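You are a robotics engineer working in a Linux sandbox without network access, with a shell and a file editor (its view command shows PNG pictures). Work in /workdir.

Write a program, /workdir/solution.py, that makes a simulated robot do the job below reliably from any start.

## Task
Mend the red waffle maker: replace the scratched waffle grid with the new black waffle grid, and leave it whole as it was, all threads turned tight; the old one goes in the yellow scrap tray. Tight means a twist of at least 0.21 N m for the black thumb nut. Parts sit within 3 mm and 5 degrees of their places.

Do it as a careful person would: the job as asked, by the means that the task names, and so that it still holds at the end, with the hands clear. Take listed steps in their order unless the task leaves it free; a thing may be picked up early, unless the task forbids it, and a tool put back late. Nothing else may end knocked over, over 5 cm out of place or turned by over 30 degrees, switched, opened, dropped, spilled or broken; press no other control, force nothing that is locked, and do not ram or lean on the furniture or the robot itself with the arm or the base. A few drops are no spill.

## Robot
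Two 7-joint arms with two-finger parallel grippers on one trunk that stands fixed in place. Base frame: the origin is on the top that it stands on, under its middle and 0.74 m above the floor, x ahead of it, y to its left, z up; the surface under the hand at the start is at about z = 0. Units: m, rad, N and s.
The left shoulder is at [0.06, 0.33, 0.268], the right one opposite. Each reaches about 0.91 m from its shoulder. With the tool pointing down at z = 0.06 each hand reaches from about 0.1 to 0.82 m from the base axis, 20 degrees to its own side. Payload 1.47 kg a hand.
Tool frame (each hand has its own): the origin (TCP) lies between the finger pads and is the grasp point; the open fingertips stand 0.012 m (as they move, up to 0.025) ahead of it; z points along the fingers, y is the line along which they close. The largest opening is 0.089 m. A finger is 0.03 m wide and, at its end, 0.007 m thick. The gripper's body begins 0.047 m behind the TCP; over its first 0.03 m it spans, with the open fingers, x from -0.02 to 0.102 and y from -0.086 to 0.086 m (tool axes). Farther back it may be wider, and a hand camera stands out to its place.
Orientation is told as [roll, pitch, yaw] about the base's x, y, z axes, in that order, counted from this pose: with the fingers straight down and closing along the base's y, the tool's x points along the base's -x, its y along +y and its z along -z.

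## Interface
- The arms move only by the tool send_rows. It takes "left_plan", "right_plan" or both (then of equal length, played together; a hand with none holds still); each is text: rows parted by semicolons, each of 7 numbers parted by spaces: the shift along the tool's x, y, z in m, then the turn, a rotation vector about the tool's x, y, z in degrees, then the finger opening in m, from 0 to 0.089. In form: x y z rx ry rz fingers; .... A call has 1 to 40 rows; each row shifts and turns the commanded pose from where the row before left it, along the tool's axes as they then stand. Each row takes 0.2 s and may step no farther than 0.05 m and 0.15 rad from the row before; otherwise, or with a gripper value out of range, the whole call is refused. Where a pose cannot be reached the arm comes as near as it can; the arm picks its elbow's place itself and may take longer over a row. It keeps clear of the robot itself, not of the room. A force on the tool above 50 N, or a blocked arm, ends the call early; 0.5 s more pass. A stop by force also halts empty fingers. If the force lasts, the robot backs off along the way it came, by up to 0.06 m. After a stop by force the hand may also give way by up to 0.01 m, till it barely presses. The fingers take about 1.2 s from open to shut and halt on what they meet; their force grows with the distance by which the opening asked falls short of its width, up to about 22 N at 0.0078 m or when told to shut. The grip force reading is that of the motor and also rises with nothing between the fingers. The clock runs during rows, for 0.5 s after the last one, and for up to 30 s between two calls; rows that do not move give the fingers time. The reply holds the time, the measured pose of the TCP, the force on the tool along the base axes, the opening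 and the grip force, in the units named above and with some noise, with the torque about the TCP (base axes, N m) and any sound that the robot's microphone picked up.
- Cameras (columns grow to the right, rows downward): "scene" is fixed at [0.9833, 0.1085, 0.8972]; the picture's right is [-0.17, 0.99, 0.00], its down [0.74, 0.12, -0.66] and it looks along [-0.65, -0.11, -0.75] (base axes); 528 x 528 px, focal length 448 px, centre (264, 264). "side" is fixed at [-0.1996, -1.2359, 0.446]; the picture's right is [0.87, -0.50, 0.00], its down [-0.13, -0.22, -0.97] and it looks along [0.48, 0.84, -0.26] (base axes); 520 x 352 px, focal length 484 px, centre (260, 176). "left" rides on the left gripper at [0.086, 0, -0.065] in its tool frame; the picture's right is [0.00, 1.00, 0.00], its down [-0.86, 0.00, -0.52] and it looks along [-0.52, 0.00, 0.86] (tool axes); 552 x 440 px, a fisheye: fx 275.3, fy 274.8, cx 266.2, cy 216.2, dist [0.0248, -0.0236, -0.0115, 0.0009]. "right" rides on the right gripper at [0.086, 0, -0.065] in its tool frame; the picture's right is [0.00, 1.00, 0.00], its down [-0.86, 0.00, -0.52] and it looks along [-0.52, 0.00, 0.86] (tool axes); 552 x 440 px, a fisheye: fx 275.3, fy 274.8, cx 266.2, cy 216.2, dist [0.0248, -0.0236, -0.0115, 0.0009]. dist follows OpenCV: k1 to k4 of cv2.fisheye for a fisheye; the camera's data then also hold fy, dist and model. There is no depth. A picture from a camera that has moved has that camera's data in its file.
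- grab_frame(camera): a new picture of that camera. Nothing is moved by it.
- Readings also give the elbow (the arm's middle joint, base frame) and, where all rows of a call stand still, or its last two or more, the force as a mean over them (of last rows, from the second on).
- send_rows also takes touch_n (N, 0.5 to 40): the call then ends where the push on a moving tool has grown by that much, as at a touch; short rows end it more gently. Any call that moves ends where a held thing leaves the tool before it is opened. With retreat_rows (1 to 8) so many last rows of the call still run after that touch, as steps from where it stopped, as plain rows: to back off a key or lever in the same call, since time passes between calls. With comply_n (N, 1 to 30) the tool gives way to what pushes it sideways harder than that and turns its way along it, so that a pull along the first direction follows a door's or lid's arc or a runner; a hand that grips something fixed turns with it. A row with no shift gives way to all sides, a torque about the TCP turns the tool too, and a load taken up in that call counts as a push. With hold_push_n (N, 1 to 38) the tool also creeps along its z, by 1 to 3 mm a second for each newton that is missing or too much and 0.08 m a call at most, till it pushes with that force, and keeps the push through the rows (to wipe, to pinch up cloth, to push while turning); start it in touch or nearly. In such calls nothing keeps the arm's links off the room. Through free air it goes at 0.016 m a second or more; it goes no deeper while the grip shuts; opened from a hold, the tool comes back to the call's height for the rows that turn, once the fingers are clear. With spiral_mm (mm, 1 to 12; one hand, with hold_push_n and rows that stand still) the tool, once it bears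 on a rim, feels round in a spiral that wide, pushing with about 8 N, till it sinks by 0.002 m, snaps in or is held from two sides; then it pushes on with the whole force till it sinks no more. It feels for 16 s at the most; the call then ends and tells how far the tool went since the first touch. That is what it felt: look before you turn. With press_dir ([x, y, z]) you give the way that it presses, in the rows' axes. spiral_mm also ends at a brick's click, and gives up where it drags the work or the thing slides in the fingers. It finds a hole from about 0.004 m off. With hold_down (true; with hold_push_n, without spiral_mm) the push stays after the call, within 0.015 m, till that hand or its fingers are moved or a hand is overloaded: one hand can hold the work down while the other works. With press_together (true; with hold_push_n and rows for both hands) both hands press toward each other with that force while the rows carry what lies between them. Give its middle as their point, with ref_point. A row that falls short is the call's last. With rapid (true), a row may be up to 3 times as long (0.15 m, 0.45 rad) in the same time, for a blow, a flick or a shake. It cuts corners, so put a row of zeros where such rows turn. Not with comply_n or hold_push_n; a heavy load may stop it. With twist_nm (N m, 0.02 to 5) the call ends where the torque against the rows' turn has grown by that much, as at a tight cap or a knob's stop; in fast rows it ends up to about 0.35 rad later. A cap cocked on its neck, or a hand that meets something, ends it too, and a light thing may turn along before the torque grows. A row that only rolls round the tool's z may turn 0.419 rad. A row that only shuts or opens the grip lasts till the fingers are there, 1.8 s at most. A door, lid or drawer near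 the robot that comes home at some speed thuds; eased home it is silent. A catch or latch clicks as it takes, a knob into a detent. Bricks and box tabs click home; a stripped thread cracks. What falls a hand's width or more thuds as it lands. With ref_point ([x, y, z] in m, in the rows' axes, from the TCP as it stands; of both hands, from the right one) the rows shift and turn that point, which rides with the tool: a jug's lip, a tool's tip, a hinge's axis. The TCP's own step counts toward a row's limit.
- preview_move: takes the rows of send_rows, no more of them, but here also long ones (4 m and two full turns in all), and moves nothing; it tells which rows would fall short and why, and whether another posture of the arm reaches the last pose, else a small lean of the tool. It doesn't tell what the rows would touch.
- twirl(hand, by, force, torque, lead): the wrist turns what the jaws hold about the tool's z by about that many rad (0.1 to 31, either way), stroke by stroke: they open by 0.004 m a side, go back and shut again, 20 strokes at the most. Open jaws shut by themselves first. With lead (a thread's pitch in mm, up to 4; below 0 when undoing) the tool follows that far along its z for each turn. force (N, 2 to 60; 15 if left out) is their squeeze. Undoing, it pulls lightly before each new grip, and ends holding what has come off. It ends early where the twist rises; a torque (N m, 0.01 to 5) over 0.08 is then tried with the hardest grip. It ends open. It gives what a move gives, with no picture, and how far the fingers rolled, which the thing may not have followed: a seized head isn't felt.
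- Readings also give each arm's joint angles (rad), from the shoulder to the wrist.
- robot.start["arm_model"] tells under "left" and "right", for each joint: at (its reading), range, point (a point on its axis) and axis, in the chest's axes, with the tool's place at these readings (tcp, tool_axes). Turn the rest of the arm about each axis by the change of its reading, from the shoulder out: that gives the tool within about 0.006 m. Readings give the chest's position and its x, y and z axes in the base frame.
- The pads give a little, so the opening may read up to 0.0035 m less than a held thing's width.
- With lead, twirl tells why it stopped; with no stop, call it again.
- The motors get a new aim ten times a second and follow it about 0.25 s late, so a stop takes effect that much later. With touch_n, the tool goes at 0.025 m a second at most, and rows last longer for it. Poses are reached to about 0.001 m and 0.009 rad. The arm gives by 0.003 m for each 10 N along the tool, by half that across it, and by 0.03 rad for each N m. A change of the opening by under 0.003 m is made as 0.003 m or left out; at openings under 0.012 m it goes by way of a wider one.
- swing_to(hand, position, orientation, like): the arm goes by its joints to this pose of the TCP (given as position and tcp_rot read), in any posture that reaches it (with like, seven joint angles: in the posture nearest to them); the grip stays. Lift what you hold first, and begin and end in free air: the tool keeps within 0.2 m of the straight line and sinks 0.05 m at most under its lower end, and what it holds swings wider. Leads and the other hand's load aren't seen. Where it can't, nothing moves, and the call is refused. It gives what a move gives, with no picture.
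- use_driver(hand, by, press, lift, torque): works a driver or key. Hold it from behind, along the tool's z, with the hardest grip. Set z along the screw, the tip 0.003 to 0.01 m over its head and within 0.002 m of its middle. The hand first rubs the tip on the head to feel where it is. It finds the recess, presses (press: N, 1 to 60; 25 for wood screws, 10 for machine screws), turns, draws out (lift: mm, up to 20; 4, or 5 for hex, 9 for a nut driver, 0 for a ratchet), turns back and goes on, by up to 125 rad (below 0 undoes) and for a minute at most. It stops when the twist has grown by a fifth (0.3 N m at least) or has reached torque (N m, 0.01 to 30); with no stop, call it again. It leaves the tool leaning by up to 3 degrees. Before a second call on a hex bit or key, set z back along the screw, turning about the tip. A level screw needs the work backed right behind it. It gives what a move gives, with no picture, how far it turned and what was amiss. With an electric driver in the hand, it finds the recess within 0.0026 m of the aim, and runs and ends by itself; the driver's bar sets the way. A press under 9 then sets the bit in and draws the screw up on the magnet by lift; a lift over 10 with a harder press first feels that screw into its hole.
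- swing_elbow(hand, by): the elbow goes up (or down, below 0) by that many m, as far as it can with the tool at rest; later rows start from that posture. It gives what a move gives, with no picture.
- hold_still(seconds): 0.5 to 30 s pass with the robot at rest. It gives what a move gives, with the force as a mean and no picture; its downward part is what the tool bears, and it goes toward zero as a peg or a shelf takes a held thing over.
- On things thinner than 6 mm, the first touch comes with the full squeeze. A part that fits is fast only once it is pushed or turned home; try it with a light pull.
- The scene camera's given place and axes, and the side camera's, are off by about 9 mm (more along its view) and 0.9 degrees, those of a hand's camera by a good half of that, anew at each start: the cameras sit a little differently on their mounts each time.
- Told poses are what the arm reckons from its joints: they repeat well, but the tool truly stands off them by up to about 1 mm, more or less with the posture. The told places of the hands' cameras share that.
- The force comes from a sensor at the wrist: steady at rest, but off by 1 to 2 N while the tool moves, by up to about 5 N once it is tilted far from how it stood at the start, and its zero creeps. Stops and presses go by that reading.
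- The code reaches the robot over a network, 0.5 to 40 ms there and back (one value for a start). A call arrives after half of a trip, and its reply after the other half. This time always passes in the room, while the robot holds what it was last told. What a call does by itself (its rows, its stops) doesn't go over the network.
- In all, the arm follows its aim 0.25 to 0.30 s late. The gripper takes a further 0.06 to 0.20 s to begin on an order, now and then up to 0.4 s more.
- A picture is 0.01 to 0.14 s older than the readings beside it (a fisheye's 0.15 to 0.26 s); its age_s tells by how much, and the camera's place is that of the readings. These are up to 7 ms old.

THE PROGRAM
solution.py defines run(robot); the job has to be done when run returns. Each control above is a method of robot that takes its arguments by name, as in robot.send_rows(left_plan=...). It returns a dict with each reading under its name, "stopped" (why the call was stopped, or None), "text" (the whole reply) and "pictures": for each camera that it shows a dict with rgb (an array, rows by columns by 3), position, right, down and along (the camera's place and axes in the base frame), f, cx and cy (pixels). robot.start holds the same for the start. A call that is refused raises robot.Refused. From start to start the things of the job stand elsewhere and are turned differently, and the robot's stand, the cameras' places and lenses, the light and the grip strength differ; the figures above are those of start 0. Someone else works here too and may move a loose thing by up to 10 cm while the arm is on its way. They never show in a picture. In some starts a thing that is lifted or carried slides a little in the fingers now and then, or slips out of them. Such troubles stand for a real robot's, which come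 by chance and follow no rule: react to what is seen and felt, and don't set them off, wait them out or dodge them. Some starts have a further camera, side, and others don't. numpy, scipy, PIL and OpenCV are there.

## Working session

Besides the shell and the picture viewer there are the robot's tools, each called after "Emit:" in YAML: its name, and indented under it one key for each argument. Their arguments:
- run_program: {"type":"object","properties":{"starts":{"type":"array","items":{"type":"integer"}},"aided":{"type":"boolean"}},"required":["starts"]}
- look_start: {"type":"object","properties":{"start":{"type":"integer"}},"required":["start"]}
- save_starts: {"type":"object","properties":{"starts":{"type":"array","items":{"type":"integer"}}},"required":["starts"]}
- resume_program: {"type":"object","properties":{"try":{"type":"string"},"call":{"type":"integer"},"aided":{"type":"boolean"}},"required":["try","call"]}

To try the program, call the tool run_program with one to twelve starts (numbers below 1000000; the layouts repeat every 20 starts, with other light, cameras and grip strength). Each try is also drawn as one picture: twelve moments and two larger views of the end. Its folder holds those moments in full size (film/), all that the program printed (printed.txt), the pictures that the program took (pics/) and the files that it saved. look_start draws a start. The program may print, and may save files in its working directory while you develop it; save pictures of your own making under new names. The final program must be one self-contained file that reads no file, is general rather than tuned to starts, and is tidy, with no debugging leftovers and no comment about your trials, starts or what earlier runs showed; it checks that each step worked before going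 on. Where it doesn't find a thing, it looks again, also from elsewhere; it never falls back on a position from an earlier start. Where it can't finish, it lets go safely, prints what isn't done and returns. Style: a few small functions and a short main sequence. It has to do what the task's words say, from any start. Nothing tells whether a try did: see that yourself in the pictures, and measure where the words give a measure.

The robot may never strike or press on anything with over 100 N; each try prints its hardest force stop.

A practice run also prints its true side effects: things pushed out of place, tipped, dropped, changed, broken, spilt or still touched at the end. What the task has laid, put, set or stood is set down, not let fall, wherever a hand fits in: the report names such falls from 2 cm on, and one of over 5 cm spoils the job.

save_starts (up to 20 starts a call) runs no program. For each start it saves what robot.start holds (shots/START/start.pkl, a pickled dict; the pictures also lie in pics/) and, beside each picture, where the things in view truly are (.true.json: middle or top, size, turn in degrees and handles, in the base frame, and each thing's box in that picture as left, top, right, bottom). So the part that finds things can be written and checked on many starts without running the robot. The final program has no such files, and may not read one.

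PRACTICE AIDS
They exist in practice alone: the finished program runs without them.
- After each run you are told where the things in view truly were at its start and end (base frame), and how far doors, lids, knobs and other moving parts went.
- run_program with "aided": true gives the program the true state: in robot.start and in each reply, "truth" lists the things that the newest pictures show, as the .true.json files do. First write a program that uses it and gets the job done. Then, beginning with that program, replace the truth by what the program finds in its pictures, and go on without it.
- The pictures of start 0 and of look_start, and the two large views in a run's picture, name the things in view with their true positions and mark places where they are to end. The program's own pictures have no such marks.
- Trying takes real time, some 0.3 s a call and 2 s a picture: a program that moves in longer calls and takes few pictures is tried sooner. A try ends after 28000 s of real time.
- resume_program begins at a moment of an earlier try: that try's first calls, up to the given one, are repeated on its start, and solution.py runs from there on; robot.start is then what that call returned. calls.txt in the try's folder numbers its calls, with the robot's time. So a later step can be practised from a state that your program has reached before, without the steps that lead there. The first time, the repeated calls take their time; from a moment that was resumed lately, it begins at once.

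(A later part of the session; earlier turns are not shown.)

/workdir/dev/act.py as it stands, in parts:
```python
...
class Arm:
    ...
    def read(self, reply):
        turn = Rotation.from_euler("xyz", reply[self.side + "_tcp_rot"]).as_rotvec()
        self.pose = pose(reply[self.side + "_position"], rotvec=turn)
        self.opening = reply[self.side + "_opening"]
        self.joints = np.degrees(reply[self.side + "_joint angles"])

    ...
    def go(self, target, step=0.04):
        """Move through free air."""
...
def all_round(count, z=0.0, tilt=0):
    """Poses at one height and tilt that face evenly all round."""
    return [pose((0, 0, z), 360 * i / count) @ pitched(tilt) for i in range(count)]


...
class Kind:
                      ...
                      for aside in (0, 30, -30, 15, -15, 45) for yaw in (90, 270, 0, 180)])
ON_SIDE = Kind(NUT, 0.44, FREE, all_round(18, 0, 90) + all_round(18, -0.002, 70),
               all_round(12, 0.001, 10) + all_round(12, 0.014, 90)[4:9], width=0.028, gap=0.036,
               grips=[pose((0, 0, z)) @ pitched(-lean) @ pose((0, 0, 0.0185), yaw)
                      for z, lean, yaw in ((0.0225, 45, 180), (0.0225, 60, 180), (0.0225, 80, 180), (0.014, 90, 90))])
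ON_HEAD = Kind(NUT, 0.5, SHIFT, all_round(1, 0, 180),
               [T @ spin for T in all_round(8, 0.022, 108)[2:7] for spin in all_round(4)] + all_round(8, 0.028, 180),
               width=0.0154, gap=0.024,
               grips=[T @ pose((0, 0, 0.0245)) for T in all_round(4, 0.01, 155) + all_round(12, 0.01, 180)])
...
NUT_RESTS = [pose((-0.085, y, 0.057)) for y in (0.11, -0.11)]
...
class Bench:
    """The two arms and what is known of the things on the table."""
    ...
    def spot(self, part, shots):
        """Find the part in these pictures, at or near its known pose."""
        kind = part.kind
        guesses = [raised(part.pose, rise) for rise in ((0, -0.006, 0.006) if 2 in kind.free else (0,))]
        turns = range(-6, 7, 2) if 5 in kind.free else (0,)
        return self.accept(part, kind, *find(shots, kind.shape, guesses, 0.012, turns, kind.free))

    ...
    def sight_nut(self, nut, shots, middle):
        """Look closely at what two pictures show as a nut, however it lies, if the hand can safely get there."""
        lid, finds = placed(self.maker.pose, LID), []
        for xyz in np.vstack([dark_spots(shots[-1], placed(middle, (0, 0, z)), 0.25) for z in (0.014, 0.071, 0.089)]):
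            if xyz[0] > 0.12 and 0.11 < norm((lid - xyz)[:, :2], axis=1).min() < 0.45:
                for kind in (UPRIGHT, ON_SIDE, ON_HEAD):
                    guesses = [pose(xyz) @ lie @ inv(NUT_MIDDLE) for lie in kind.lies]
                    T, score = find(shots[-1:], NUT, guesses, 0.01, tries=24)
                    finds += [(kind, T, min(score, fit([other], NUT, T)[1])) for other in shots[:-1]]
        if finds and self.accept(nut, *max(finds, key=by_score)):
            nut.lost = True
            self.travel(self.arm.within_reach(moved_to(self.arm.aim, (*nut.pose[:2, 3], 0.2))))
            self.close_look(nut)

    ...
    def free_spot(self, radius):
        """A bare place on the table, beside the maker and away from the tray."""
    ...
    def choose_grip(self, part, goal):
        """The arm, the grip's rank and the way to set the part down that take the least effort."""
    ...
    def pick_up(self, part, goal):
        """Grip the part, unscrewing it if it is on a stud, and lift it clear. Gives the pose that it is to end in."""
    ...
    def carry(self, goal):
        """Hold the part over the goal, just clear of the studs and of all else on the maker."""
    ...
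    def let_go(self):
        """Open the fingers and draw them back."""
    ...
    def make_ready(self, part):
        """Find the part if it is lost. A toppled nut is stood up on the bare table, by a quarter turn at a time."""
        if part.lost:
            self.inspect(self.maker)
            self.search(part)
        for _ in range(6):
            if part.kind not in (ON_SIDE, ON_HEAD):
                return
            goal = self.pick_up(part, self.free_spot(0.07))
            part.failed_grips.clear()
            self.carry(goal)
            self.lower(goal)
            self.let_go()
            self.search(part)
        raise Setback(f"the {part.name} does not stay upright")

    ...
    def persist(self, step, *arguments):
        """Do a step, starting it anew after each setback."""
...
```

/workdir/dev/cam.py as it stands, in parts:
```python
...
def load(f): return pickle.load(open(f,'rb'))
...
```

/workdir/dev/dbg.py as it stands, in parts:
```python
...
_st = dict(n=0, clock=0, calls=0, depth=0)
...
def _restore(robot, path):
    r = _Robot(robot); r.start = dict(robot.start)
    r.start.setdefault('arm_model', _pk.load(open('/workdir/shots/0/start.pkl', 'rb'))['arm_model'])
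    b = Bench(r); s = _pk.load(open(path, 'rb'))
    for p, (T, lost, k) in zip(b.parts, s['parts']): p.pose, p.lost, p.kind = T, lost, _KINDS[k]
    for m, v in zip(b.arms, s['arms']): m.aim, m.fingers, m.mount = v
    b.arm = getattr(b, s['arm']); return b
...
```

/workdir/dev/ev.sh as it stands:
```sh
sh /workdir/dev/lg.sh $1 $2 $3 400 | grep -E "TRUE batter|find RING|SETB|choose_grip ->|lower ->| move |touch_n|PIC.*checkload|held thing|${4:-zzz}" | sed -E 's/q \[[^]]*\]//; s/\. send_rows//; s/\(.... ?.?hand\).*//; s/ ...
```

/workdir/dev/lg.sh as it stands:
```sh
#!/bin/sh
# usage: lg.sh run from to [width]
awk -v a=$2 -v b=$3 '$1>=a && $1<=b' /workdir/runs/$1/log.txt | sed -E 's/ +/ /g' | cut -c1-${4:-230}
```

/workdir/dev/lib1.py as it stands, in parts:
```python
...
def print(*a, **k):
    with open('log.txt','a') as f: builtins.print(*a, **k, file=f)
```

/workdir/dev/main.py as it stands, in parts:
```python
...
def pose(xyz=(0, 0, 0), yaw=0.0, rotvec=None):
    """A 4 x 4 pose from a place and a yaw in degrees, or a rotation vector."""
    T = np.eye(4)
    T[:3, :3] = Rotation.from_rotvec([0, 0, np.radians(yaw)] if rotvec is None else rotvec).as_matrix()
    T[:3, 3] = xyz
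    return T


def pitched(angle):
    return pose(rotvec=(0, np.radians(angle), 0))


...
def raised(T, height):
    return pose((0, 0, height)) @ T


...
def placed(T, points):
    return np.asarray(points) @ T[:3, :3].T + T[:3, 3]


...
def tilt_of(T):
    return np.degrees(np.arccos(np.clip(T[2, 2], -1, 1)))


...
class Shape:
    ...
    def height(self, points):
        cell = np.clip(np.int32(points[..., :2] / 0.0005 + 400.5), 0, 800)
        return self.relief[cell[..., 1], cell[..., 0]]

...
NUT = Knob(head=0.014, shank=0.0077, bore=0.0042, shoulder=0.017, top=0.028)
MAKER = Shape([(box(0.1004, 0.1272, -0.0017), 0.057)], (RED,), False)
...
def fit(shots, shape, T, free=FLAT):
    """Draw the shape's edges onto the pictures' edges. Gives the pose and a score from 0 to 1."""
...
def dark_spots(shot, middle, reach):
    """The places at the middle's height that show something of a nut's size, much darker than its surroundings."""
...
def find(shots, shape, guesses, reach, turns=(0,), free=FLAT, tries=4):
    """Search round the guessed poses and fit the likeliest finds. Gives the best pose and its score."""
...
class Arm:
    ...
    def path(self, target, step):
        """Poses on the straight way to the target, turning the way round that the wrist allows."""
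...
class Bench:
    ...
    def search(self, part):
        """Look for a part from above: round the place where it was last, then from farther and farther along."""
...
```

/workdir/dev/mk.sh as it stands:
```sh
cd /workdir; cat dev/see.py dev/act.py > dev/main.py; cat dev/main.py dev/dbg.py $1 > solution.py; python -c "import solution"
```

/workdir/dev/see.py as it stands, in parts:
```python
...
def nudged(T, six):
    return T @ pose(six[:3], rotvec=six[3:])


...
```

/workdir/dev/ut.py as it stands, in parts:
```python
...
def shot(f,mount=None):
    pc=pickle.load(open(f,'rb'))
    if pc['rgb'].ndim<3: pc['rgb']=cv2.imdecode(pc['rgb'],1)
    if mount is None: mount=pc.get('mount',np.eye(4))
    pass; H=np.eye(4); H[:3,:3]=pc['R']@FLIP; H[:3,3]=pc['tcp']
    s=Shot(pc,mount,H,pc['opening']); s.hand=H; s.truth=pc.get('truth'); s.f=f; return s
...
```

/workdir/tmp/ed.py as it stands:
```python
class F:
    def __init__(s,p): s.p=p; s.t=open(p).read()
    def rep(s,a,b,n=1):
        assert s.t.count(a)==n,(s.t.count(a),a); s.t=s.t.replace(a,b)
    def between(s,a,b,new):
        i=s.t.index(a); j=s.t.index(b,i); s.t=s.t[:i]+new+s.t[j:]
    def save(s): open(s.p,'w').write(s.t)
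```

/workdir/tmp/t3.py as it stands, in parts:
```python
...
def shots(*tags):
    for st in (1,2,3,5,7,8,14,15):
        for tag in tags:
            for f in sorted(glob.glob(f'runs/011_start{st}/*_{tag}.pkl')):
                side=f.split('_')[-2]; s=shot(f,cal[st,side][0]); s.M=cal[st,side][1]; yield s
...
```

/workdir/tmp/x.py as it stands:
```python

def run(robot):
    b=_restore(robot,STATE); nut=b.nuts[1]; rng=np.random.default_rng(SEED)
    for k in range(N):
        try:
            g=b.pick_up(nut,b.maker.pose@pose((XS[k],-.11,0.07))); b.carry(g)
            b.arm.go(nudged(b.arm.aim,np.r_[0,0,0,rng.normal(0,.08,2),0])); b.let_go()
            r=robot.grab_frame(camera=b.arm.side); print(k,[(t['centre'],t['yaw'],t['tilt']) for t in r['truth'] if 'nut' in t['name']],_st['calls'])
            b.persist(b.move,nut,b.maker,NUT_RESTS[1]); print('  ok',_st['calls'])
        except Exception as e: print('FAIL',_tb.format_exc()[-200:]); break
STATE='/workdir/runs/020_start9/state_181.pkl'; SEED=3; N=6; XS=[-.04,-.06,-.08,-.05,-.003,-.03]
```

View /workdir/tmp/m.png

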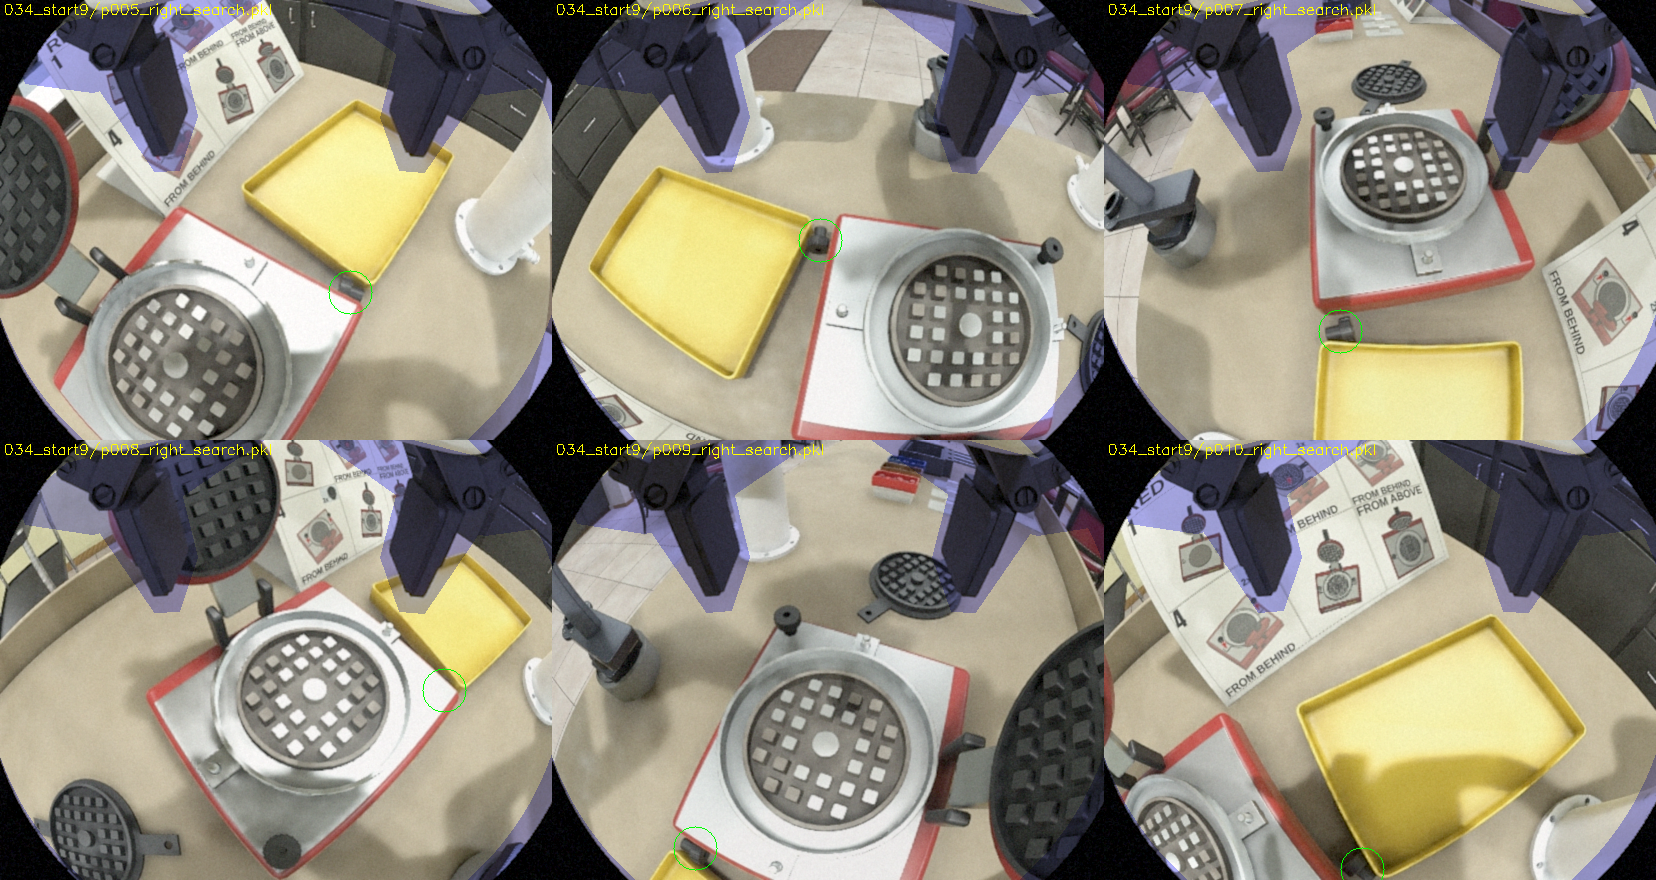

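```bash
cd /workdir && grep -B3 SETB runs/020_start9/log.txt | sed -E 's/ +/ /g; s/q \[[^]]*\]//' | cut -c1-150 | head -8; cat > tmp/b6.py <<'E'
import sys,re; sys.path.insert(0,'dev')
from ut import *
import main as M
from multiprocessing import Pool
def seqs():
    for d in sorted(sum((glob.glob('runs/%s_start9'%r) for r in ('021','022','023','024','025','026','034')),[])):
        n=0
        for l in open(d+'/log.txt'):
            m=re.search(r'sight_nut \(\w+ thumb nut \(([^)]*)\) <(\S+) (\S+)',l)
            if m and len(m[1].split())>1:
                n+=1
                if n<24: yield [glob.glob('%s/%s_*'%(d,p))[0] for p in m[1].split()],pose((float(m[2]),float(m[3]),0))
MK=pose((.315,0,0))
def one(c):
    fs,middle=c; shots=[shot(f) for f in fs]; out=[]; lid=placed(MK,M.LID)
    nuts=[t for s in shots for t in s.truth or [] if 'nut' in t['name']]
    for xyz in np.vstack([dark_spots(shots[-1], placed(middle, (0, 0, z)), 0.25) for z in (0.014, 0.071, 0.089)]):
        if xyz[0] > 0.12 and 0.11 < norm((lid - xyz)[:, :2], axis=1).min() < 0.45 and (MAKER.height(xyz-MK[:3,3])>0)==(xyz[2]>.05):
            finds=[]
            for kind in (M.UPRIGHT, M.ON_SIDE, M.ON_HEAD):
                T, score = find(shots[-1:], NUT, [pose(xyz) @ lie @ inv(M.NUT_MIDDLE) for lie in kind.lies], 0.01, tries=24)
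                finds += [(T,len(dark_spots(o,xyz,.06))and norm(dark_spots(o,xyz,.06)-xyz,axis=1).min()<.012, min(score, fit([o], NUT, T)[1])) for o in shots[:-1]]
            T,_,sc=max(finds,key=by_score); both=max([f[2] for f in finds if f[1]],default=0)
            e=min([norm(xyz-t['centre']) for t in nuts],default=9)
            out.append((e<.02,fs[-1][5:8]+fs[-1][15:20],xyz.round(3).tolist(),round(float(sc),2),round(float(both),2)))
    return out
if __name__=='__main__':
    R=sum(Pool(2).map(one,list(seqs())),[])
    print('true',sorted((r[3],r[4]) for r in R if r[0]))
    print('false',sum(not r[0] for r in R)); [print(r[1:]) for r in R if not r[0] and (r[3]>.3 or r[4]>0)]
E
time python tmp/b6.py
```

```text
 419 1124.1 PIC 76 checkload <0.3150 -0.1103 0.1367 y-90.1 t0.1>
 419 1124.1 TRUE black thumb nut [0.315, -0.11, 0.107] -59.0 0
 419 1124.1 find NUT (p076) (<0.3150 -0.1102 0.0953 y0.0 t0.0> 0.4848) 0.1s
 419 1124.1 SETBACK the right thumb nut sits askew in the fingers
--
 469 1201.0 PIC 86 checkload <0.3141 -0.1104 0.1361 y-90.1 t0.1>
 469 1201.0 TRUE black thumb nut [0.314, -0.11, 0.107] -59.0 1
 469 1201.0 find NUT (p086) (<0.3148 -0.1099 0.0952 y0.0 t0.1> 0.3720) 0.1s
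true [(0.0, 0.0), (0.0, 0.0), (0.0, 0.0), (0.0, 0.0), (0.0, 0.0), (0.16, 0.16), (0.24, 0.0), (0.25, 0.24), (0.27, 0.0), (0.29, 0.0), (0.29, 0.29), (0.29, 0.29), (0.3, 0.3), (0.3, 0.3), (0.34, 0.34), (0.36, 0.28), (0.38, 0.38), (0.4, 0.4), (0.42, 0.42), (0.44, 0.0), (0.44, 0.44), (0.61, 0.61), (0.63, 0.63), (0.7, 0.0), (0.7, 0.0), (0.73, 0.0), (0.73, 0.0), (0.73, 0.0), (0.74, 0.0), (0.75, 0.0), (0.77, 0.77), (0.78, 0.78), (0.79, 0.79), (0.79, 0.79)]
false 29
('034/p008', [0.29, 0.203, 0.014], 0.2, 0.16)
('034/p009', [0.194, 0.158, 0.014], 0.27, 0.27)
('034/p009', [0.233, 0.101, 0.089], 0.63, 0.63)
('034/p014', [0.296, 0.206, 0.014], 0.23, 0.23)
('034/p016', [0.398, 0.401, 0.014], 0.21, 0.15)
('034/p021', [0.23, 0.098, 0.089], 0.4, 0.4)
('034/p022', [0.29, 0.203, 0.014], 0.26, 0.26)
('034/p023', [0.191, 0.158, 0.014], 0.18, 0.13)
('034/p023', [0.294, 0.2, 0.014], 0.32, 0.27)
('034/p028', [0.296, 0.206, 0.014], 0.33, 0.33)
('034/p030', [0.401, 0.404, 0.014], 0.17, 0.13)
('034/p036', [0.29, 0.203, 0.014], 0.3, 0.27)
real	0m27.177s
user	0m52.049s
sys	0m0.350s
```

```bash
cd /workdir && python - <<'E'
import sys; sys.path.insert(0,'tmp')
from ed import F
f=F('dev/act.py')
f.rep("ON_SIDE = Kind(NUT, 0.44,","ON_SIDE = Kind(NUT, 0.37,")
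f.rep('''            if xyz[0] > 0.12 and 0.11 < norm((lid - xyz)[:, :2], axis=1).min() < 0.45:''',
'''            supported = 0 < xyz[2] - MAKER.height(placed(inv(self.maker.pose), xyz)) < 0.04
            if supported and xyz[0] > 0.12 and 0.11 < norm((lid - xyz)[:, :2], axis=1).min() < 0.45:''')
f.rep('''                      for z, lean, yaw in ((0.0225, 45, 180), (0.0225, 60, 180), (0.0225, 80, 180), (0.014, 90, 90))])''',
'''                      for z, lean, yaw in ((0.0225, 45, 180), (0.0225, 60, 180), (0.0225, 80, 180),
                                           (0.014, 90, 90), (0.014, 90, 270))])''')
f.save()
E
sh dev/mk.sh tmp/x.py
```

```text
(no output)
```

Emit:
resume_program:
  try: "020_start9"
  call: 181
  aided: true

```text
start 9: the program ran to its end; ended at 3047 s after 1627 calls; force stops 0; side effects: none; picture: runs/035_start9/film.png
truly, at the start (base frame, m): black waffle grid middle [0.35, 0.306, 0.009], turned 60.0 degrees; batter drip ring middle [0.315, 0.0, 0.077], turned -90.0 degrees; black thumb nut middle [0.315, 0.11, 0.085], turned -90.0 degrees; black thumb nut middle [0.315, -0.11, 0.085], turned -90.0 degrees; scratched waffle grid middle [0.315, 0.0, 0.071], turned -90.0 degrees; scrap top [0.274, -0.318, 0.004], turned -101.0 degrees; red waffle maker lid middle [0.47, 0.0, 0.206], turned to 112.0 degrees (shut 0.0, open 112.0); waffle maker leaflet middle [0.573, -0.331, 0.133], turned -88.0 degrees; red waffle maker middle [0.32, 0.0, 0.055], turned -90.0 degrees; yellow scrap tray middle [0.274, -0.318, 0.015], turned -101.0 degrees
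truly, at the end (base frame, m): black waffle grid middle [0.35, 0.306, 0.009], turned 60.0 degrees; batter drip ring middle [0.315, 0.0, 0.077], turned -90.0 degrees; black thumb nut middle [0.229, 0.109, 0.071], turned 52.0 degrees; black thumb nut middle [0.552, 0.258, 0.014], turned -30.0 degrees; scratched waffle grid middle [0.315, 0.0, 0.071], turned -90.0 degrees; scrap top [0.274, -0.318, 0.004], turned -101.0 degrees; strawberry pan middle [0.245, 0.631, 0.03], turned -90.0 degrees; chocolate chip pan middle [0.245, 0.723, 0.03], turned -90.0 degrees; topping lid middle [0.39, 0.631, 0.013], turned -90.0 degrees; topping lid middle [0.39, 0.723, 0.013], turned -90.0 degrees; blueberry pan middle [0.245, 0.815, 0.03], turned -90.0 degrees; topping lid middle [0.39, 0.815, 0.013], turned -90.0 degrees; yellow scrap tray middle [0.274, -0.318, 0.015], turned -101.0 degrees; waffle maker leaflet middle [0.573, -0.331, 0.133], turned -88.0 degrees
truly, parts that move: red waffle maker lid turns from 0 (shut) to 112 (open) degrees: 112 at the start, 112 to 112 on the way, 112 at the end
0 [([0.229, 0.109, 0.071], 52.0, 0), ([0.253, -0.123, 0.071], -80.0, 90)] 20
FAIL )
             ~^^^^^^^^^^^^^^^
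  File "solution.py", line 882, in make_ready
    raise Setback(f"the {part.name} does not stay upright")
<run_path>.Setback: the right thumb nut does not stay upright
```

```bash
cd /workdir && sh dev/lg.sh 035_start9 20 175 300 | grep -E "PIC.*(check)|TRUE black th|choose_grip ->|SETB|lower ->|pick_up ->|free_spot ->|touch_n|let_go" | sed -E 's/q \[[^]]*\]//; s/\. send_rows//; s/black thumb nut//' | uniq -f2 | cut -c1-135 | head -60
```

```text
 26 635.4 TRUE  [0.253, -0.123, 0.071] -80.0 90
 52 673.5 free_spot -> <0.5594 0.2704 0.0000 y0.0 t0.0>
 52 673.5 choose_grip -> (left 2 <0.0000 0.0000 0.0140 y-120.0 t90.0>)
 61 691.7 TRUE  [0.253, -0.123, 0.071] -80.0 90
 66 700.0  left [0.2412, -0.1248, 0.0901] [ 0.3 -10.2 10.5] F [0.5, -0.2, -0.8] op 0.0364  {'touch_n': 3} 
 68 703.0  left [0.2421, -0.1251, 0.1032] [ 0.3 -10.2 10.5] F [0.4, -0.2, -1.0] op 0.0266  {'touch_n': 12} 
 70 703.8 PIC 13 checkload <0.2420 -0.1252 0.1031 y10.5 t10.2>
 70 703.8 TRUE  [0.253, -0.123, 0.082] -80.0 90
 70 703.8 pick_up -> <0.5594 0.2704 0.0140 y-120.0 t90.0>
 76 723.0  left [0.5458, 0.2471, 0.0341] [ 0.2 -10.1 59.8] F [-0.1, -0.2, -0.3] op 0.0266  {'touch_n': 3} >> ["stopped in row 40 (left 
 76 723.0 lower -> 0.0022
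 76 723.0 let_go ()
 82 730.4 TRUE  [0.551, 0.257, 0.014] -30.0 90
 92 745.5 free_spot -> <0.5594 0.2704 0.0000 y0.0 t0.0>
 92 745.5 choose_grip -> (left 2 <0.0000 0.0000 0.0140 y-120.0 t90.0>)
 98 756.5 TRUE  [0.551, 0.257, 0.014] -30.0 90
 103 764.9  left [0.5455, 0.2471, 0.034] [ 0.2 -9.5 59.3] F [0.3, -0.4, -1.0] op 0.0364  {'touch_n': 3} 
 105 768.1  left [0.5453, 0.2471, 0.0465] [ 0.2 -9.5 59.4] F [0.4, -0.1, -1.4] op 0.0266  {'touch_n': 12} 
 107 768.9 PIC 20 checkload <0.5455 0.2471 0.0466 y59.3 t9.5>
 107 768.9 TRUE  [0.551, 0.257, 0.026] -31.0 90
 107 768.9 pick_up -> <0.5594 0.2704 0.0140 y-120.0 t90.0>
 112 777.1  left [0.5464, 0.2485, 0.0341] [ 0.2 -10. 59.8] F [-0.2, 0.2, -0.1] op 0.0266  {'touch_n': 3} >> ["stopped in row 16 (left h
 112 777.1 lower -> 0.0019
 112 777.1 let_go ()
 118 784.1 TRUE  [0.552, 0.259, 0.014] -30.0 90
 128 799.4 free_spot -> <0.5594 0.2704 0.0000 y0.0 t0.0>
 128 799.4 choose_grip -> (left 2 <0.0000 0.0000 0.0140 y-120.0 t90.0>)
 134 810.2 TRUE  [0.552, 0.259, 0.014] -30.0 90
 139 818.5  left [0.5469, 0.2491, 0.0336] [-0.1 -9.5 59.7] F [0.3, -0.2, -0.8] op 0.036  {'touch_n': 3} 
 141 821.7  left [0.5466, 0.2492, 0.0457] [-0.1 -9.5 59.7] F [0.3, -0.2, -1.3] op 0.0266  {'touch_n': 12} 
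 143 822.5 PIC 27 checkload <0.5465 0.2492 0.0454 y59.7 t9.5>
 143 822.5 TRUE  [0.552, 0.259, 0.026] -30.0 90
 143 822.5 pick_up -> <0.5594 0.2704 0.0140 y-120.0 t90.0>
 148 830.8  left [0.5467, 0.2484, 0.0334] [-0.1 -9.9 60.2] F [0.3, -0.2, -0.3] op 0.0266  {'touch_n': 3} >> ["stopped in row 17 (left h
 148 830.8 lower -> 0.0010
 148 830.8 let_go ()
 154 838.2 TRUE  [0.552, 0.258, 0.014] -30.0 90
 164 853.5 free_spot -> <0.5594 0.2704 0.0000 y0.0 t0.0>
 164 853.5 choose_grip -> (left 2 <0.0000 0.0000 0.0140 y-120.0 t90.0>)
 170 864.3 TRUE  [0.552, 0.258, 0.014] -30.0 90
 175 872.6  left [0.5474, 0.2479, 0.0345] [ 0. -9.2 60.5] F [0.2, -0.4, -0.9] op 0.0356  {'touch_n': 3} 
```

```bash
cd /workdir && python - <<'E'
import sys; sys.path.insert(0,'tmp')
from ed import F
f=F('dev/act.py')
f.rep("all_round(12, 0.014, 90)[4:9]","all_round(1, 0.014, 90)")
f.rep("[T @ spin for T in all_round(8, 0.022, 108)[2:7] for spin in all_round(4)]","[raised(pitched(108), 0.022) @ spin for spin in all_round(4)]")
f.rep('''            goal = self.pick_up(part, self.free_spot(0.07))
''','''            spot = self.free_spot(0.07)
            heading = 135 * np.sign(spot[1, 3] - self.maker.pose[1, 3])     # leaves room for a leaning hand
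            goal = self.pick_up(part, spot @ pose(yaw=heading))
''')
f.save()
E
sh dev/mk.sh tmp/x.py; cat > tmp/b7.py <<'E'
import sys,re,glob,pickle; sys.path.insert(0,'dev')
from main import *
class R: start=pickle.load(open('shots/0/start.pkl','rb'))
for d in sorted(glob.glob('runs/028*')+glob.glob('runs/033*'))[:21]:
    b=Bench(R); st=sorted(glob.glob(d+'/state_*'),key=lambda s:int(s.split('_')[-1][:-4]))[3]; s=pickle.load(open(st,'rb'))
    for p,(T,lost,k) in zip(b.parts,s['parts']): p.pose,p.lost=T,lost
    m=re.search(r'free_spot -> <(\S+) (\S+)',open(d+'/log.txt').read()); spot=pose((float(m[1]),float(m[2]),0)); n=b.nuts[1]; out=[]
    for kind,T in ((ON_HEAD,raised(pitched(180),.028)),(ON_SIDE,pose((0,0,.014),-120)@pitched(90)),(ON_SIDE,pose((0,0,.014),180)@pitched(90)),(ON_SIDE,pose((0,0,.0072),135)@pitched(70))):
        n.kind,n.pose=kind,spot@T; o=''
        for i in range(5):
            goal=spot@pose(yaw=135); arm,rank,end=b.choose_grip(n,goal); t=tilt_of(end); o+=arm.side[0]+str(rank)+'USH'[int(round(t/90))]
            if t<45: break
            n.kind,n.pose=(ON_HEAD,goal@raised(pose(yaw=-135)@pitched(180),.028)) if t>135 else (ON_SIDE,goal@raised(pitched(90),.014))
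        out.append(o)
    print(d[-2:],b.maker.pose[:2,3].round(2),spot[:2,3].round(2),*out)
E
python tmp/b7.py
```

```text
20 [0.37 0.  ] [0.58 0.27] l1Hl1Hl1Hl1Hl1H l4Sl3Sl3Sl3Sl3S l3Sl3Sl3Sl3Sl3S l0U
21 [0.37 0.  ] [0.5  0.29] l1Hl1Hl1Hl1Hl1H l4Sl3Sl3Sl3Sl3S l3Sl3Sl3Sl3Sl3S l0U
22 [ 0.37 -0.  ] [0.46 0.28] l1Hl1Hl1Hl1Hl1H l4Sl3Sl3Sl3Sl3S l3Sl3Sl3Sl3Sl3S l0U
23 [ 0.36 -0.05] [0.6 0.3] l1Hl1Hl1Hl1Hl1H l1U l3Sl1U l0U
25 [ 0.36 -0.1 ] [0.55 0.17] l1Hl1Hl1Hl1Hl1H l4Sl3Sl3Sl3Sl3S l3Sl3Sl3Sl3Sl3S l0U
27 [ 0.31 -0.25] [0.43 0.04] r0Sr1U r3Sr1U r1U r0U
34 [0.36 0.05] [0.6  0.49] l3Hl3Hl3Hl3Hl3H l2Sl1U l3Sl1U l0U
39 [ 0.37 -0.  ] [0.57 0.27] l1Hl1Hl1Hl1Hl1H l4Sl3Sl3Sl3Sl3S l3Sl3Sl3Sl3Sl3S l0U
44 [0.37 0.05] [0.62 0.32] l1Hl1Hl1Hl1Hl1H l2Sl1U l3Sl1U l0U
46 [ 0.36 -0.2 ] [0.48 0.09] r0Sl3Sl3Sl3Sl3S l4Sl3Sl3Sl3Sl3S r1U r1U
48 [ 0.36 -0.3 ] [ 0.43 -0.02] r0Hr0Hr0Hr0Hr0H r3Sr3Sr3Sr3Sr3S r3Sr3Sr3Sr3Sr3S r0U
49 [0.31 0.  ] [0.56 0.27] l1Hl1Hl1Hl1Hl1H l4Sl3Sl3Sl3Sl3S l3Sl3Sl3Sl3Sl3S l0U
50 [0.37 0.  ] [0.53 0.27] l1Hl1Hl1Hl1Hl1H l4Sl3Sl3Sl3Sl3S l3Sl3Sl3Sl3Sl3S l0U
51 [ 0.31 -0.05] [0.47 0.22] l1Hl1Hl1Hl1Hl1H l4Sl3Sl3Sl3Sl3S l3Sl3Sl3Sl3Sl3S l0U
52 [0.37 0.  ] [0.47 0.28] l1Hl1Hl1Hl1Hl1H l4Sl3Sl3Sl3Sl3S l3Sl3Sl3Sl3Sl3S l0U
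53 [ 0.36 -0.1 ] [0.59 0.17] l1Hl1Hl1Hl1Hl1H l4Sl3Sl3Sl3Sl3S l3Sl3Sl3Sl3Sl3S l0U
54 [0.37 0.05] [0.6 0.5] l3Hl3Hl3Hl3Hl3H l2Sl1U l3Sl1U l0U
55 [0.31 0.05] [0.57 0.32] l1Hl1Hl1Hl1Hl1H l2Sl3Sl3Sl3Sl3S l3Sl3Sl3Sl3Sl3S l0U
56 [0.37 0.  ] [0.49 0.28] l1Hl1Hl1Hl1Hl1H l4Sl3Sl3Sl3Sl3S l3Sl3Sl3Sl3Sl3S l0U
57 [ 0.36 -0.1 ] [0.5  0.18] l1Hl1Hl1Hl1Hl1H l4Sl1U r1U l0U
58 [0.32 0.  ] [0.45 0.46] l1Sl1U l3Sl1U l1U l0U
```

```bash
cd /workdir && python - <<'E'
import sys; sys.path.insert(0,'tmp')
from ed import F
f=F('dev/act.py')
f.rep("[raised(pitched(108), 0.022) @ spin for spin in all_round(4)]","[T @ spin for T in all_round(8, 0.022, 108) for spin in all_round(4)]")
f.between('''        for _ in range(6):
            if part.kind not in (ON_SIDE''','''            part.failed_grips.clear()''','''        for heading in (90, 210, 120, 270, 150, 240, 60, 300):      # turned until a leaning hand has room at its head
            if part.kind not in (ON_SIDE, ON_HEAD):
                return
            goal = self.pick_up(part, self.free_spot(0.07) @ pose(yaw=heading))
''')
f.save()
f=F('tmp/b7.py')
f.rep("for i in range(5):","for h in (90, 210, 120, 270, 150, 240, 60):")
f.rep("goal=spot@pose(yaw=135)","goal=spot@pose(yaw=h)")
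f.rep("goal@raised(pose(yaw=-135)@","spot@raised(")
f.rep("goal@raised(pitched(90),.014)","goal@pose(yaw=np.degrees(np.arctan2(end[1,2],end[0,2])))@raised(pitched(90),.014)")
f.save()
E
sh dev/mk.sh tmp/x.py; python tmp/b7.py
```

```text
20 [0.37 0.  ] [0.58 0.27] l1Sl1U l2Sl1U l3Sl1U l0U
21 [0.37 0.  ] [0.5  0.29] l1Sl1U l2Sl1U l3Sl1U l0U
22 [ 0.37 -0.  ] [0.46 0.28] l1Sl1U l3Sl1U l3Sl1U l0U
23 [ 0.36 -0.05] [0.6 0.3] l1Sl1U l1U l3Sl1U l0U
25 [ 0.36 -0.1 ] [0.55 0.17] l1Sl1U l4Sl1U l3Sl1U l0U
27 [ 0.31 -0.25] [0.43 0.04] l1Sl1U r3Sl1U r1U r0U
34 [0.36 0.05] [0.6  0.49] l3Sl3Sl3Sl1U l3Sl1U l3Sl1U l0U
39 [ 0.37 -0.  ] [0.57 0.27] l1Sl1U l3Sl1U l3Sl1U l0U
44 [0.37 0.05] [0.62 0.32] l1Sl3Sl1U l2Sl1U l3Sl1U l0U
46 [ 0.36 -0.2 ] [0.48 0.09] l1Sl1U l2Sl1U r1U r1U
48 [ 0.36 -0.3 ] [ 0.43 -0.02] r1Sl1U r3Sl1U r3Sl1U r0U
49 [0.31 0.  ] [0.56 0.27] l1Sl1U l2Sl1U l3Sl1U l0U
50 [0.37 0.  ] [0.53 0.27] l1Sl1U l3Sl1U l3Sl1U l0U
51 [ 0.31 -0.05] [0.47 0.22] l1Sl1U l3Sl1U l3Sl1U l0U
52 [0.37 0.  ] [0.47 0.28] l1Sl1U l3Sl1U l3Sl1U l0U
53 [ 0.36 -0.1 ] [0.59 0.17] l1Sl4Sl1U l2Sl1U l3Sl1U l0U
54 [0.37 0.05] [0.6 0.5] l3Sl3Sl3Sl1U l3Sl1U l3Sl1U l0U
55 [0.31 0.05] [0.57 0.32] l1Sl1U l2Sl1U l3Sl1U l0U
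56 [0.37 0.  ] [0.49 0.28] l1Sl1U l3Sl1U l3Sl1U l0U
57 [ 0.36 -0.1 ] [0.5  0.18] l1Sl1U l2Sl1U r1U l0U
58 [0.32 0.  ] [0.45 0.46] l1Sl1U l3Sl1U l1U l0U
```

Emit:
resume_program:
  try: "020_start9"
  call: 181
  aided: true

```text
start 9: the program ran to its end; ended at 925 s after 197 calls; force stops 0; side effects: none; picture: runs/036_start9/film.png
truly, at the start (base frame, m): black waffle grid middle [0.35, 0.306, 0.009], turned 60.0 degrees; batter drip ring middle [0.315, 0.0, 0.077], turned -90.0 degrees; black thumb nut middle [0.315, 0.11, 0.085], turned -90.0 degrees; black thumb nut middle [0.315, -0.11, 0.085], turned -90.0 degrees; scratched waffle grid middle [0.315, 0.0, 0.071], turned -90.0 degrees; scrap top [0.274, -0.318, 0.004], turned -101.0 degrees; red waffle maker lid middle [0.47, 0.0, 0.206], turned to 112.0 degrees (shut 0.0, open 112.0); waffle maker leaflet middle [0.573, -0.331, 0.133], turned -88.0 degrees; red waffle maker middle [0.32, 0.0, 0.055], turned -90.0 degrees; yellow scrap tray middle [0.274, -0.318, 0.015], turned -101.0 degrees
truly, at the end (base frame, m): black waffle grid middle [0.35, 0.306, 0.009], turned 60.0 degrees; batter drip ring middle [0.315, 0.0, 0.077], turned -90.0 degrees; black thumb nut middle [0.229, 0.109, 0.071], turned 52.0 degrees; black thumb nut middle [0.254, -0.156, 0.014], turned 3.0 degrees; scratched waffle grid middle [0.315, 0.0, 0.071], turned -90.0 degrees; scrap top [0.274, -0.319, 0.004], turned -101.0 degrees; strawberry pan middle [0.245, 0.631, 0.03], turned -90.0 degrees; chocolate chip pan middle [0.245, 0.723, 0.03], turned -90.0 degrees; topping lid middle [0.39, 0.631, 0.013], turned -90.0 degrees; topping lid middle [0.39, 0.723, 0.013], turned -90.0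 degrees; blueberry pan middle [0.245, 0.815, 0.03], turned -90.0 degrees; yellow scrap tray middle [0.274, -0.319, 0.015], turned -101.0 degrees; waffle maker leaflet middle [0.573, -0.331, 0.133], turned -88.0 degrees
truly, parts that move: red waffle maker lid turns from 0 (shut) to 112 (open) degrees: 112 at the start, 112 to 112 on the way, 112 at the end
0 [([0.229, 0.109, 0.071], 52.0, 0), ([0.254, -0.156, 0.014], 3.0, 180)] 20
FAIL   ~^^^^^^^^^^^^^^^
  File "solution.py", line 795, in reach_for
    raise Setback(f"the fingers do not get round the {part.name}")
<run_path>.Setback: the fingers do not get round the right thumb nut
```

```bash
cd /workdir && sh dev/lg.sh 036_start9 20 200 300 | grep -E "choose_grip ->|SETB|touch_n|find NUT \(p... p" | sed -E 's/q \[[^]]*\]//; s/\. send_rows//; s/black thumb nut//' | uniq -f2 | cut -c1-115 | head -32
```

```text
 37 650.8 find NUT (p007 p008) (<0.2542 -0.1561 0.0303 y-90.0 t180.0> 0.5653) 0.1s
 51 671.9 choose_grip -> (left 13 <0.0000 0.0000 0.0280 y0.0 t180.0>)
 63 692.7 find NUT (p011 p012) (<0.2542 -0.1568 0.0293 y-90.0 t180.0> 0.6188) 0.1s
 65 696.6  left [0.2542, -0.1575, 0.0553] [ 0. -0.1 90.1] F [0.1, -0.2, -0.2] op 0.0238  {'touch_n': 3} >> ["stoppe
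 65 696.6 SETBACK the fingers do not get round the right thumb nut
 72 708.4 choose_grip -> (left 8 <0.0000 0.0000 0.0280 y0.0 t180.0>)
 84 728.3 find NUT (p013 p014) (<0.2541 -0.1565 0.0289 y-90.0 t180.0> 0.6410) 0.1s
 86 730.7  left [0.2547, -0.1568, 0.0798] [ 0. 0.1 -120.1] F [1.0, -0.7, 0.3] op 0.0241  {'touch_n': 3} >> ["stoppe
 86 730.7 SETBACK the fingers do not get round the right thumb nut
 93 746.1 choose_grip -> (left 13 <0.0000 0.0000 0.0280 y0.0 t180.0>)
 105 765.4 find NUT (p015 p016) (<0.2541 -0.1567 0.0291 y-90.0 t180.0> 0.6535) 0.2s
 107 769.4  left [0.2544, -0.1565, 0.0554] [ 0.1 -0.1 89.9] F [0.4, -0.6, -0.2] op 0.0238  {'touch_n': 3} >> ["stop
 107 769.4 SETBACK the fingers do not get round the right thumb nut
 114 781.2 choose_grip -> (left 7 <0.0000 0.0000 0.0280 y0.0 t180.0>)
 126 801.6 find NUT (p017 p018) (<0.2544 -0.1562 0.0301 y-90.0 t180.0> 0.5846) 0.2s
 128 805.7  left [0.2548, -0.1556, 0.0551] [ -0.1 0.1 -90.2] F [0.3, 0.0, 0.3] op 0.0245  {'touch_n': 3} >> ["stopp
 128 805.7 SETBACK the fingers do not get round the right thumb nut
 135 821.9 choose_grip -> (left 14 <0.0000 0.0000 0.0280 y0.0 t180.0>)
 147 841.3 find NUT (p019 p020) (<0.2542 -0.1566 0.0290 y-90.0 t180.0> 0.6264) 0.2s
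 149 843.8  left [0.2542, -0.1575, 0.0796] [ 0. -0.2 59.9] F [0.4, -0.8, 0.2] op 0.0238  {'touch_n': 3} >> ["stoppe
 149 843.8 SETBACK the fingers do not get round the right thumb nut
 155 854.6 choose_grip -> (left 4 <0.0000 0.0000 0.0280 y0.0 t180.0>)
 166 872.6 find NUT (p021 p022) (<0.2544 -0.1567 0.0295 y-90.0 t180.0> 0.5703) 0.2s
 168 875.5  left [0.2539, -0.1566, 0.0725] [ 0. -0.1 0. ] F [0.2, -0.2, -0.3] op 0.0241  {'touch_n': 3} >> ["stoppe
 168 875.5 SETBACK the fingers do not get round the right thumb nut
 173 885.2 choose_grip -> (left 8 <0.0000 0.0000 0.0280 y0.0 t180.0>)
 186 905.5 find NUT (p023 p024) (<0.2542 -0.1564 0.0292 y-90.0 t180.0> 0.6360) 0.2s
 188 907.9  left [0.2545, -0.1566, 0.0799] [ -0.1 0. -120. ] F [0.4, -0.3, 0.3] op 0.0241  {'touch_n': 3} >> ["stop
 188 907.9 SETBACK the fingers do not get round the right thumb nut
```

```bash
cd /workdir && cat > tmp/x5.py <<'E'

def run(robot):
    b=_restore(robot,STATE); nut=b.nuts[1]; rng=np.random.default_rng(5)
    for k,(x,y,dz) in enumerate([(-.075,-.095,-.015),(.2,.3,-.06),(.17,.27,-.05),(0,.0,0),(-.01,-.11,0)]):
        try:
            g=b.pick_up(nut,b.maker.pose@pose((x,y,0.07))); b.carry(g)
            a=rng.uniform(0,6.28); b.arm.go(nudged(raised(b.arm.aim,dz+.005),np.r_[0,0,0,.3*np.cos(a),.3*np.sin(a),0])); b.let_go()
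            r=robot.grab_frame(camera=b.arm.side); print(k,[(t['centre'],t['yaw'],t['tilt']) for t in r['truth'] if 'nut' in t['name']],_st['calls'])
            b.persist(b.move,nut,b.maker,NUT_RESTS[1]); print('  ok',_st['calls'])
        except Exception as e: print('FAIL',_tb.format_exc()[-200:]); break
STATE='/workdir/runs/020_start9/state_181.pkl'
E
sh dev/mk.sh tmp/x5.py
```

```text
(no output)
```

Emit:
resume_program:
  try: "020_start9"
  call: 181
  aided: true

```text
start 9: the program ran to its end; ended at 2168 s after 953 calls; force stops 0; side effects: none; picture: runs/037_start9/film.png
truly, at the start (base frame, m): black waffle grid middle [0.35, 0.306, 0.009], turned 60.0 degrees; batter drip ring middle [0.315, 0.0, 0.077], turned -90.0 degrees; black thumb nut middle [0.315, 0.11, 0.085], turned -90.0 degrees; black thumb nut middle [0.315, -0.11, 0.085], turned -90.0 degrees; scratched waffle grid middle [0.315, 0.0, 0.071], turned -90.0 degrees; scrap top [0.274, -0.318, 0.004], turned -101.0 degrees; red waffle maker lid middle [0.47, 0.0, 0.206], turned to 112.0 degrees (shut 0.0, open 112.0); waffle maker leaflet middle [0.573, -0.331, 0.133], turned -88.0 degrees; red waffle maker middle [0.32, 0.0, 0.055], turned -90.0 degrees; yellow scrap tray middle [0.274, -0.318, 0.015], turned -101.0 degrees
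truly, at the end (base frame, m): black waffle grid middle [0.35, 0.306, 0.009], turned 60.0 degrees; batter drip ring middle [0.315, 0.0, 0.077], turned -90.0 degrees; black thumb nut middle [0.229, 0.109, 0.071], turned 52.0 degrees; black thumb nut middle [0.307, -0.029, 0.088], turned -35.0 degrees; scratched waffle grid middle [0.315, 0.0, 0.071], turned -90.0 degrees; scrap top [0.274, -0.318, 0.004], turned -101.0 degrees; strawberry pan middle [0.245, 0.631, 0.03], turned -90.0 degrees; chocolate chip pan middle [0.245, 0.723, 0.03], turned -90.0 degrees; topping lid middle [0.39, 0.631, 0.013], turned -90.0 degrees; topping lid middle [0.39, 0.723, 0.013], turned -90.0 degrees; blueberry pan middle [0.245, 0.815, 0.03], turned -90.0 degrees; topping lid middle [0.39, 0.815, 0.013], turned -90.0 degrees; yellow scrap tray middle [0.274, -0.318, 0.015], turned -101.0 degrees; waffle maker leaflet middle [0.573, -0.331, 0.133], turned -88.0 degrees
truly, parts that move: red waffle maker lid turns from 0 (shut) to 112 (open) degrees: 112 at the start, 112 to 112 on the way, 112 at the end
0 [([0.229, 0.109, 0.071], 52.0, 0), ([0.242, -0.105, 0.071], -57.0, 0)] 20
  ok 69
1 [([0.229, 0.109, 0.071], 52.0, 0), ([0.47, 0.324, 0.012], 80.0, 71)] 101
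  ok 236
2 [([0.229, 0.109, 0.071], 52.0, 0), ([0.461, 0.219, 0.014], 10.0, 180)] 258
  ok 453
3 [([0.229, 0.109, 0.071], 52.0, 0), ([0.307, -0.029, 0.088], -35.0, 71)] 473
FAIL elf, *a, **k)
             ~^^^^^^^^^^^^^^^
  File "solution.py", line 710, in search
    raise Setback(f"the {part.name} is not to be seen")
<run_path>.Setback: the right thumb nut is not to be seen
```

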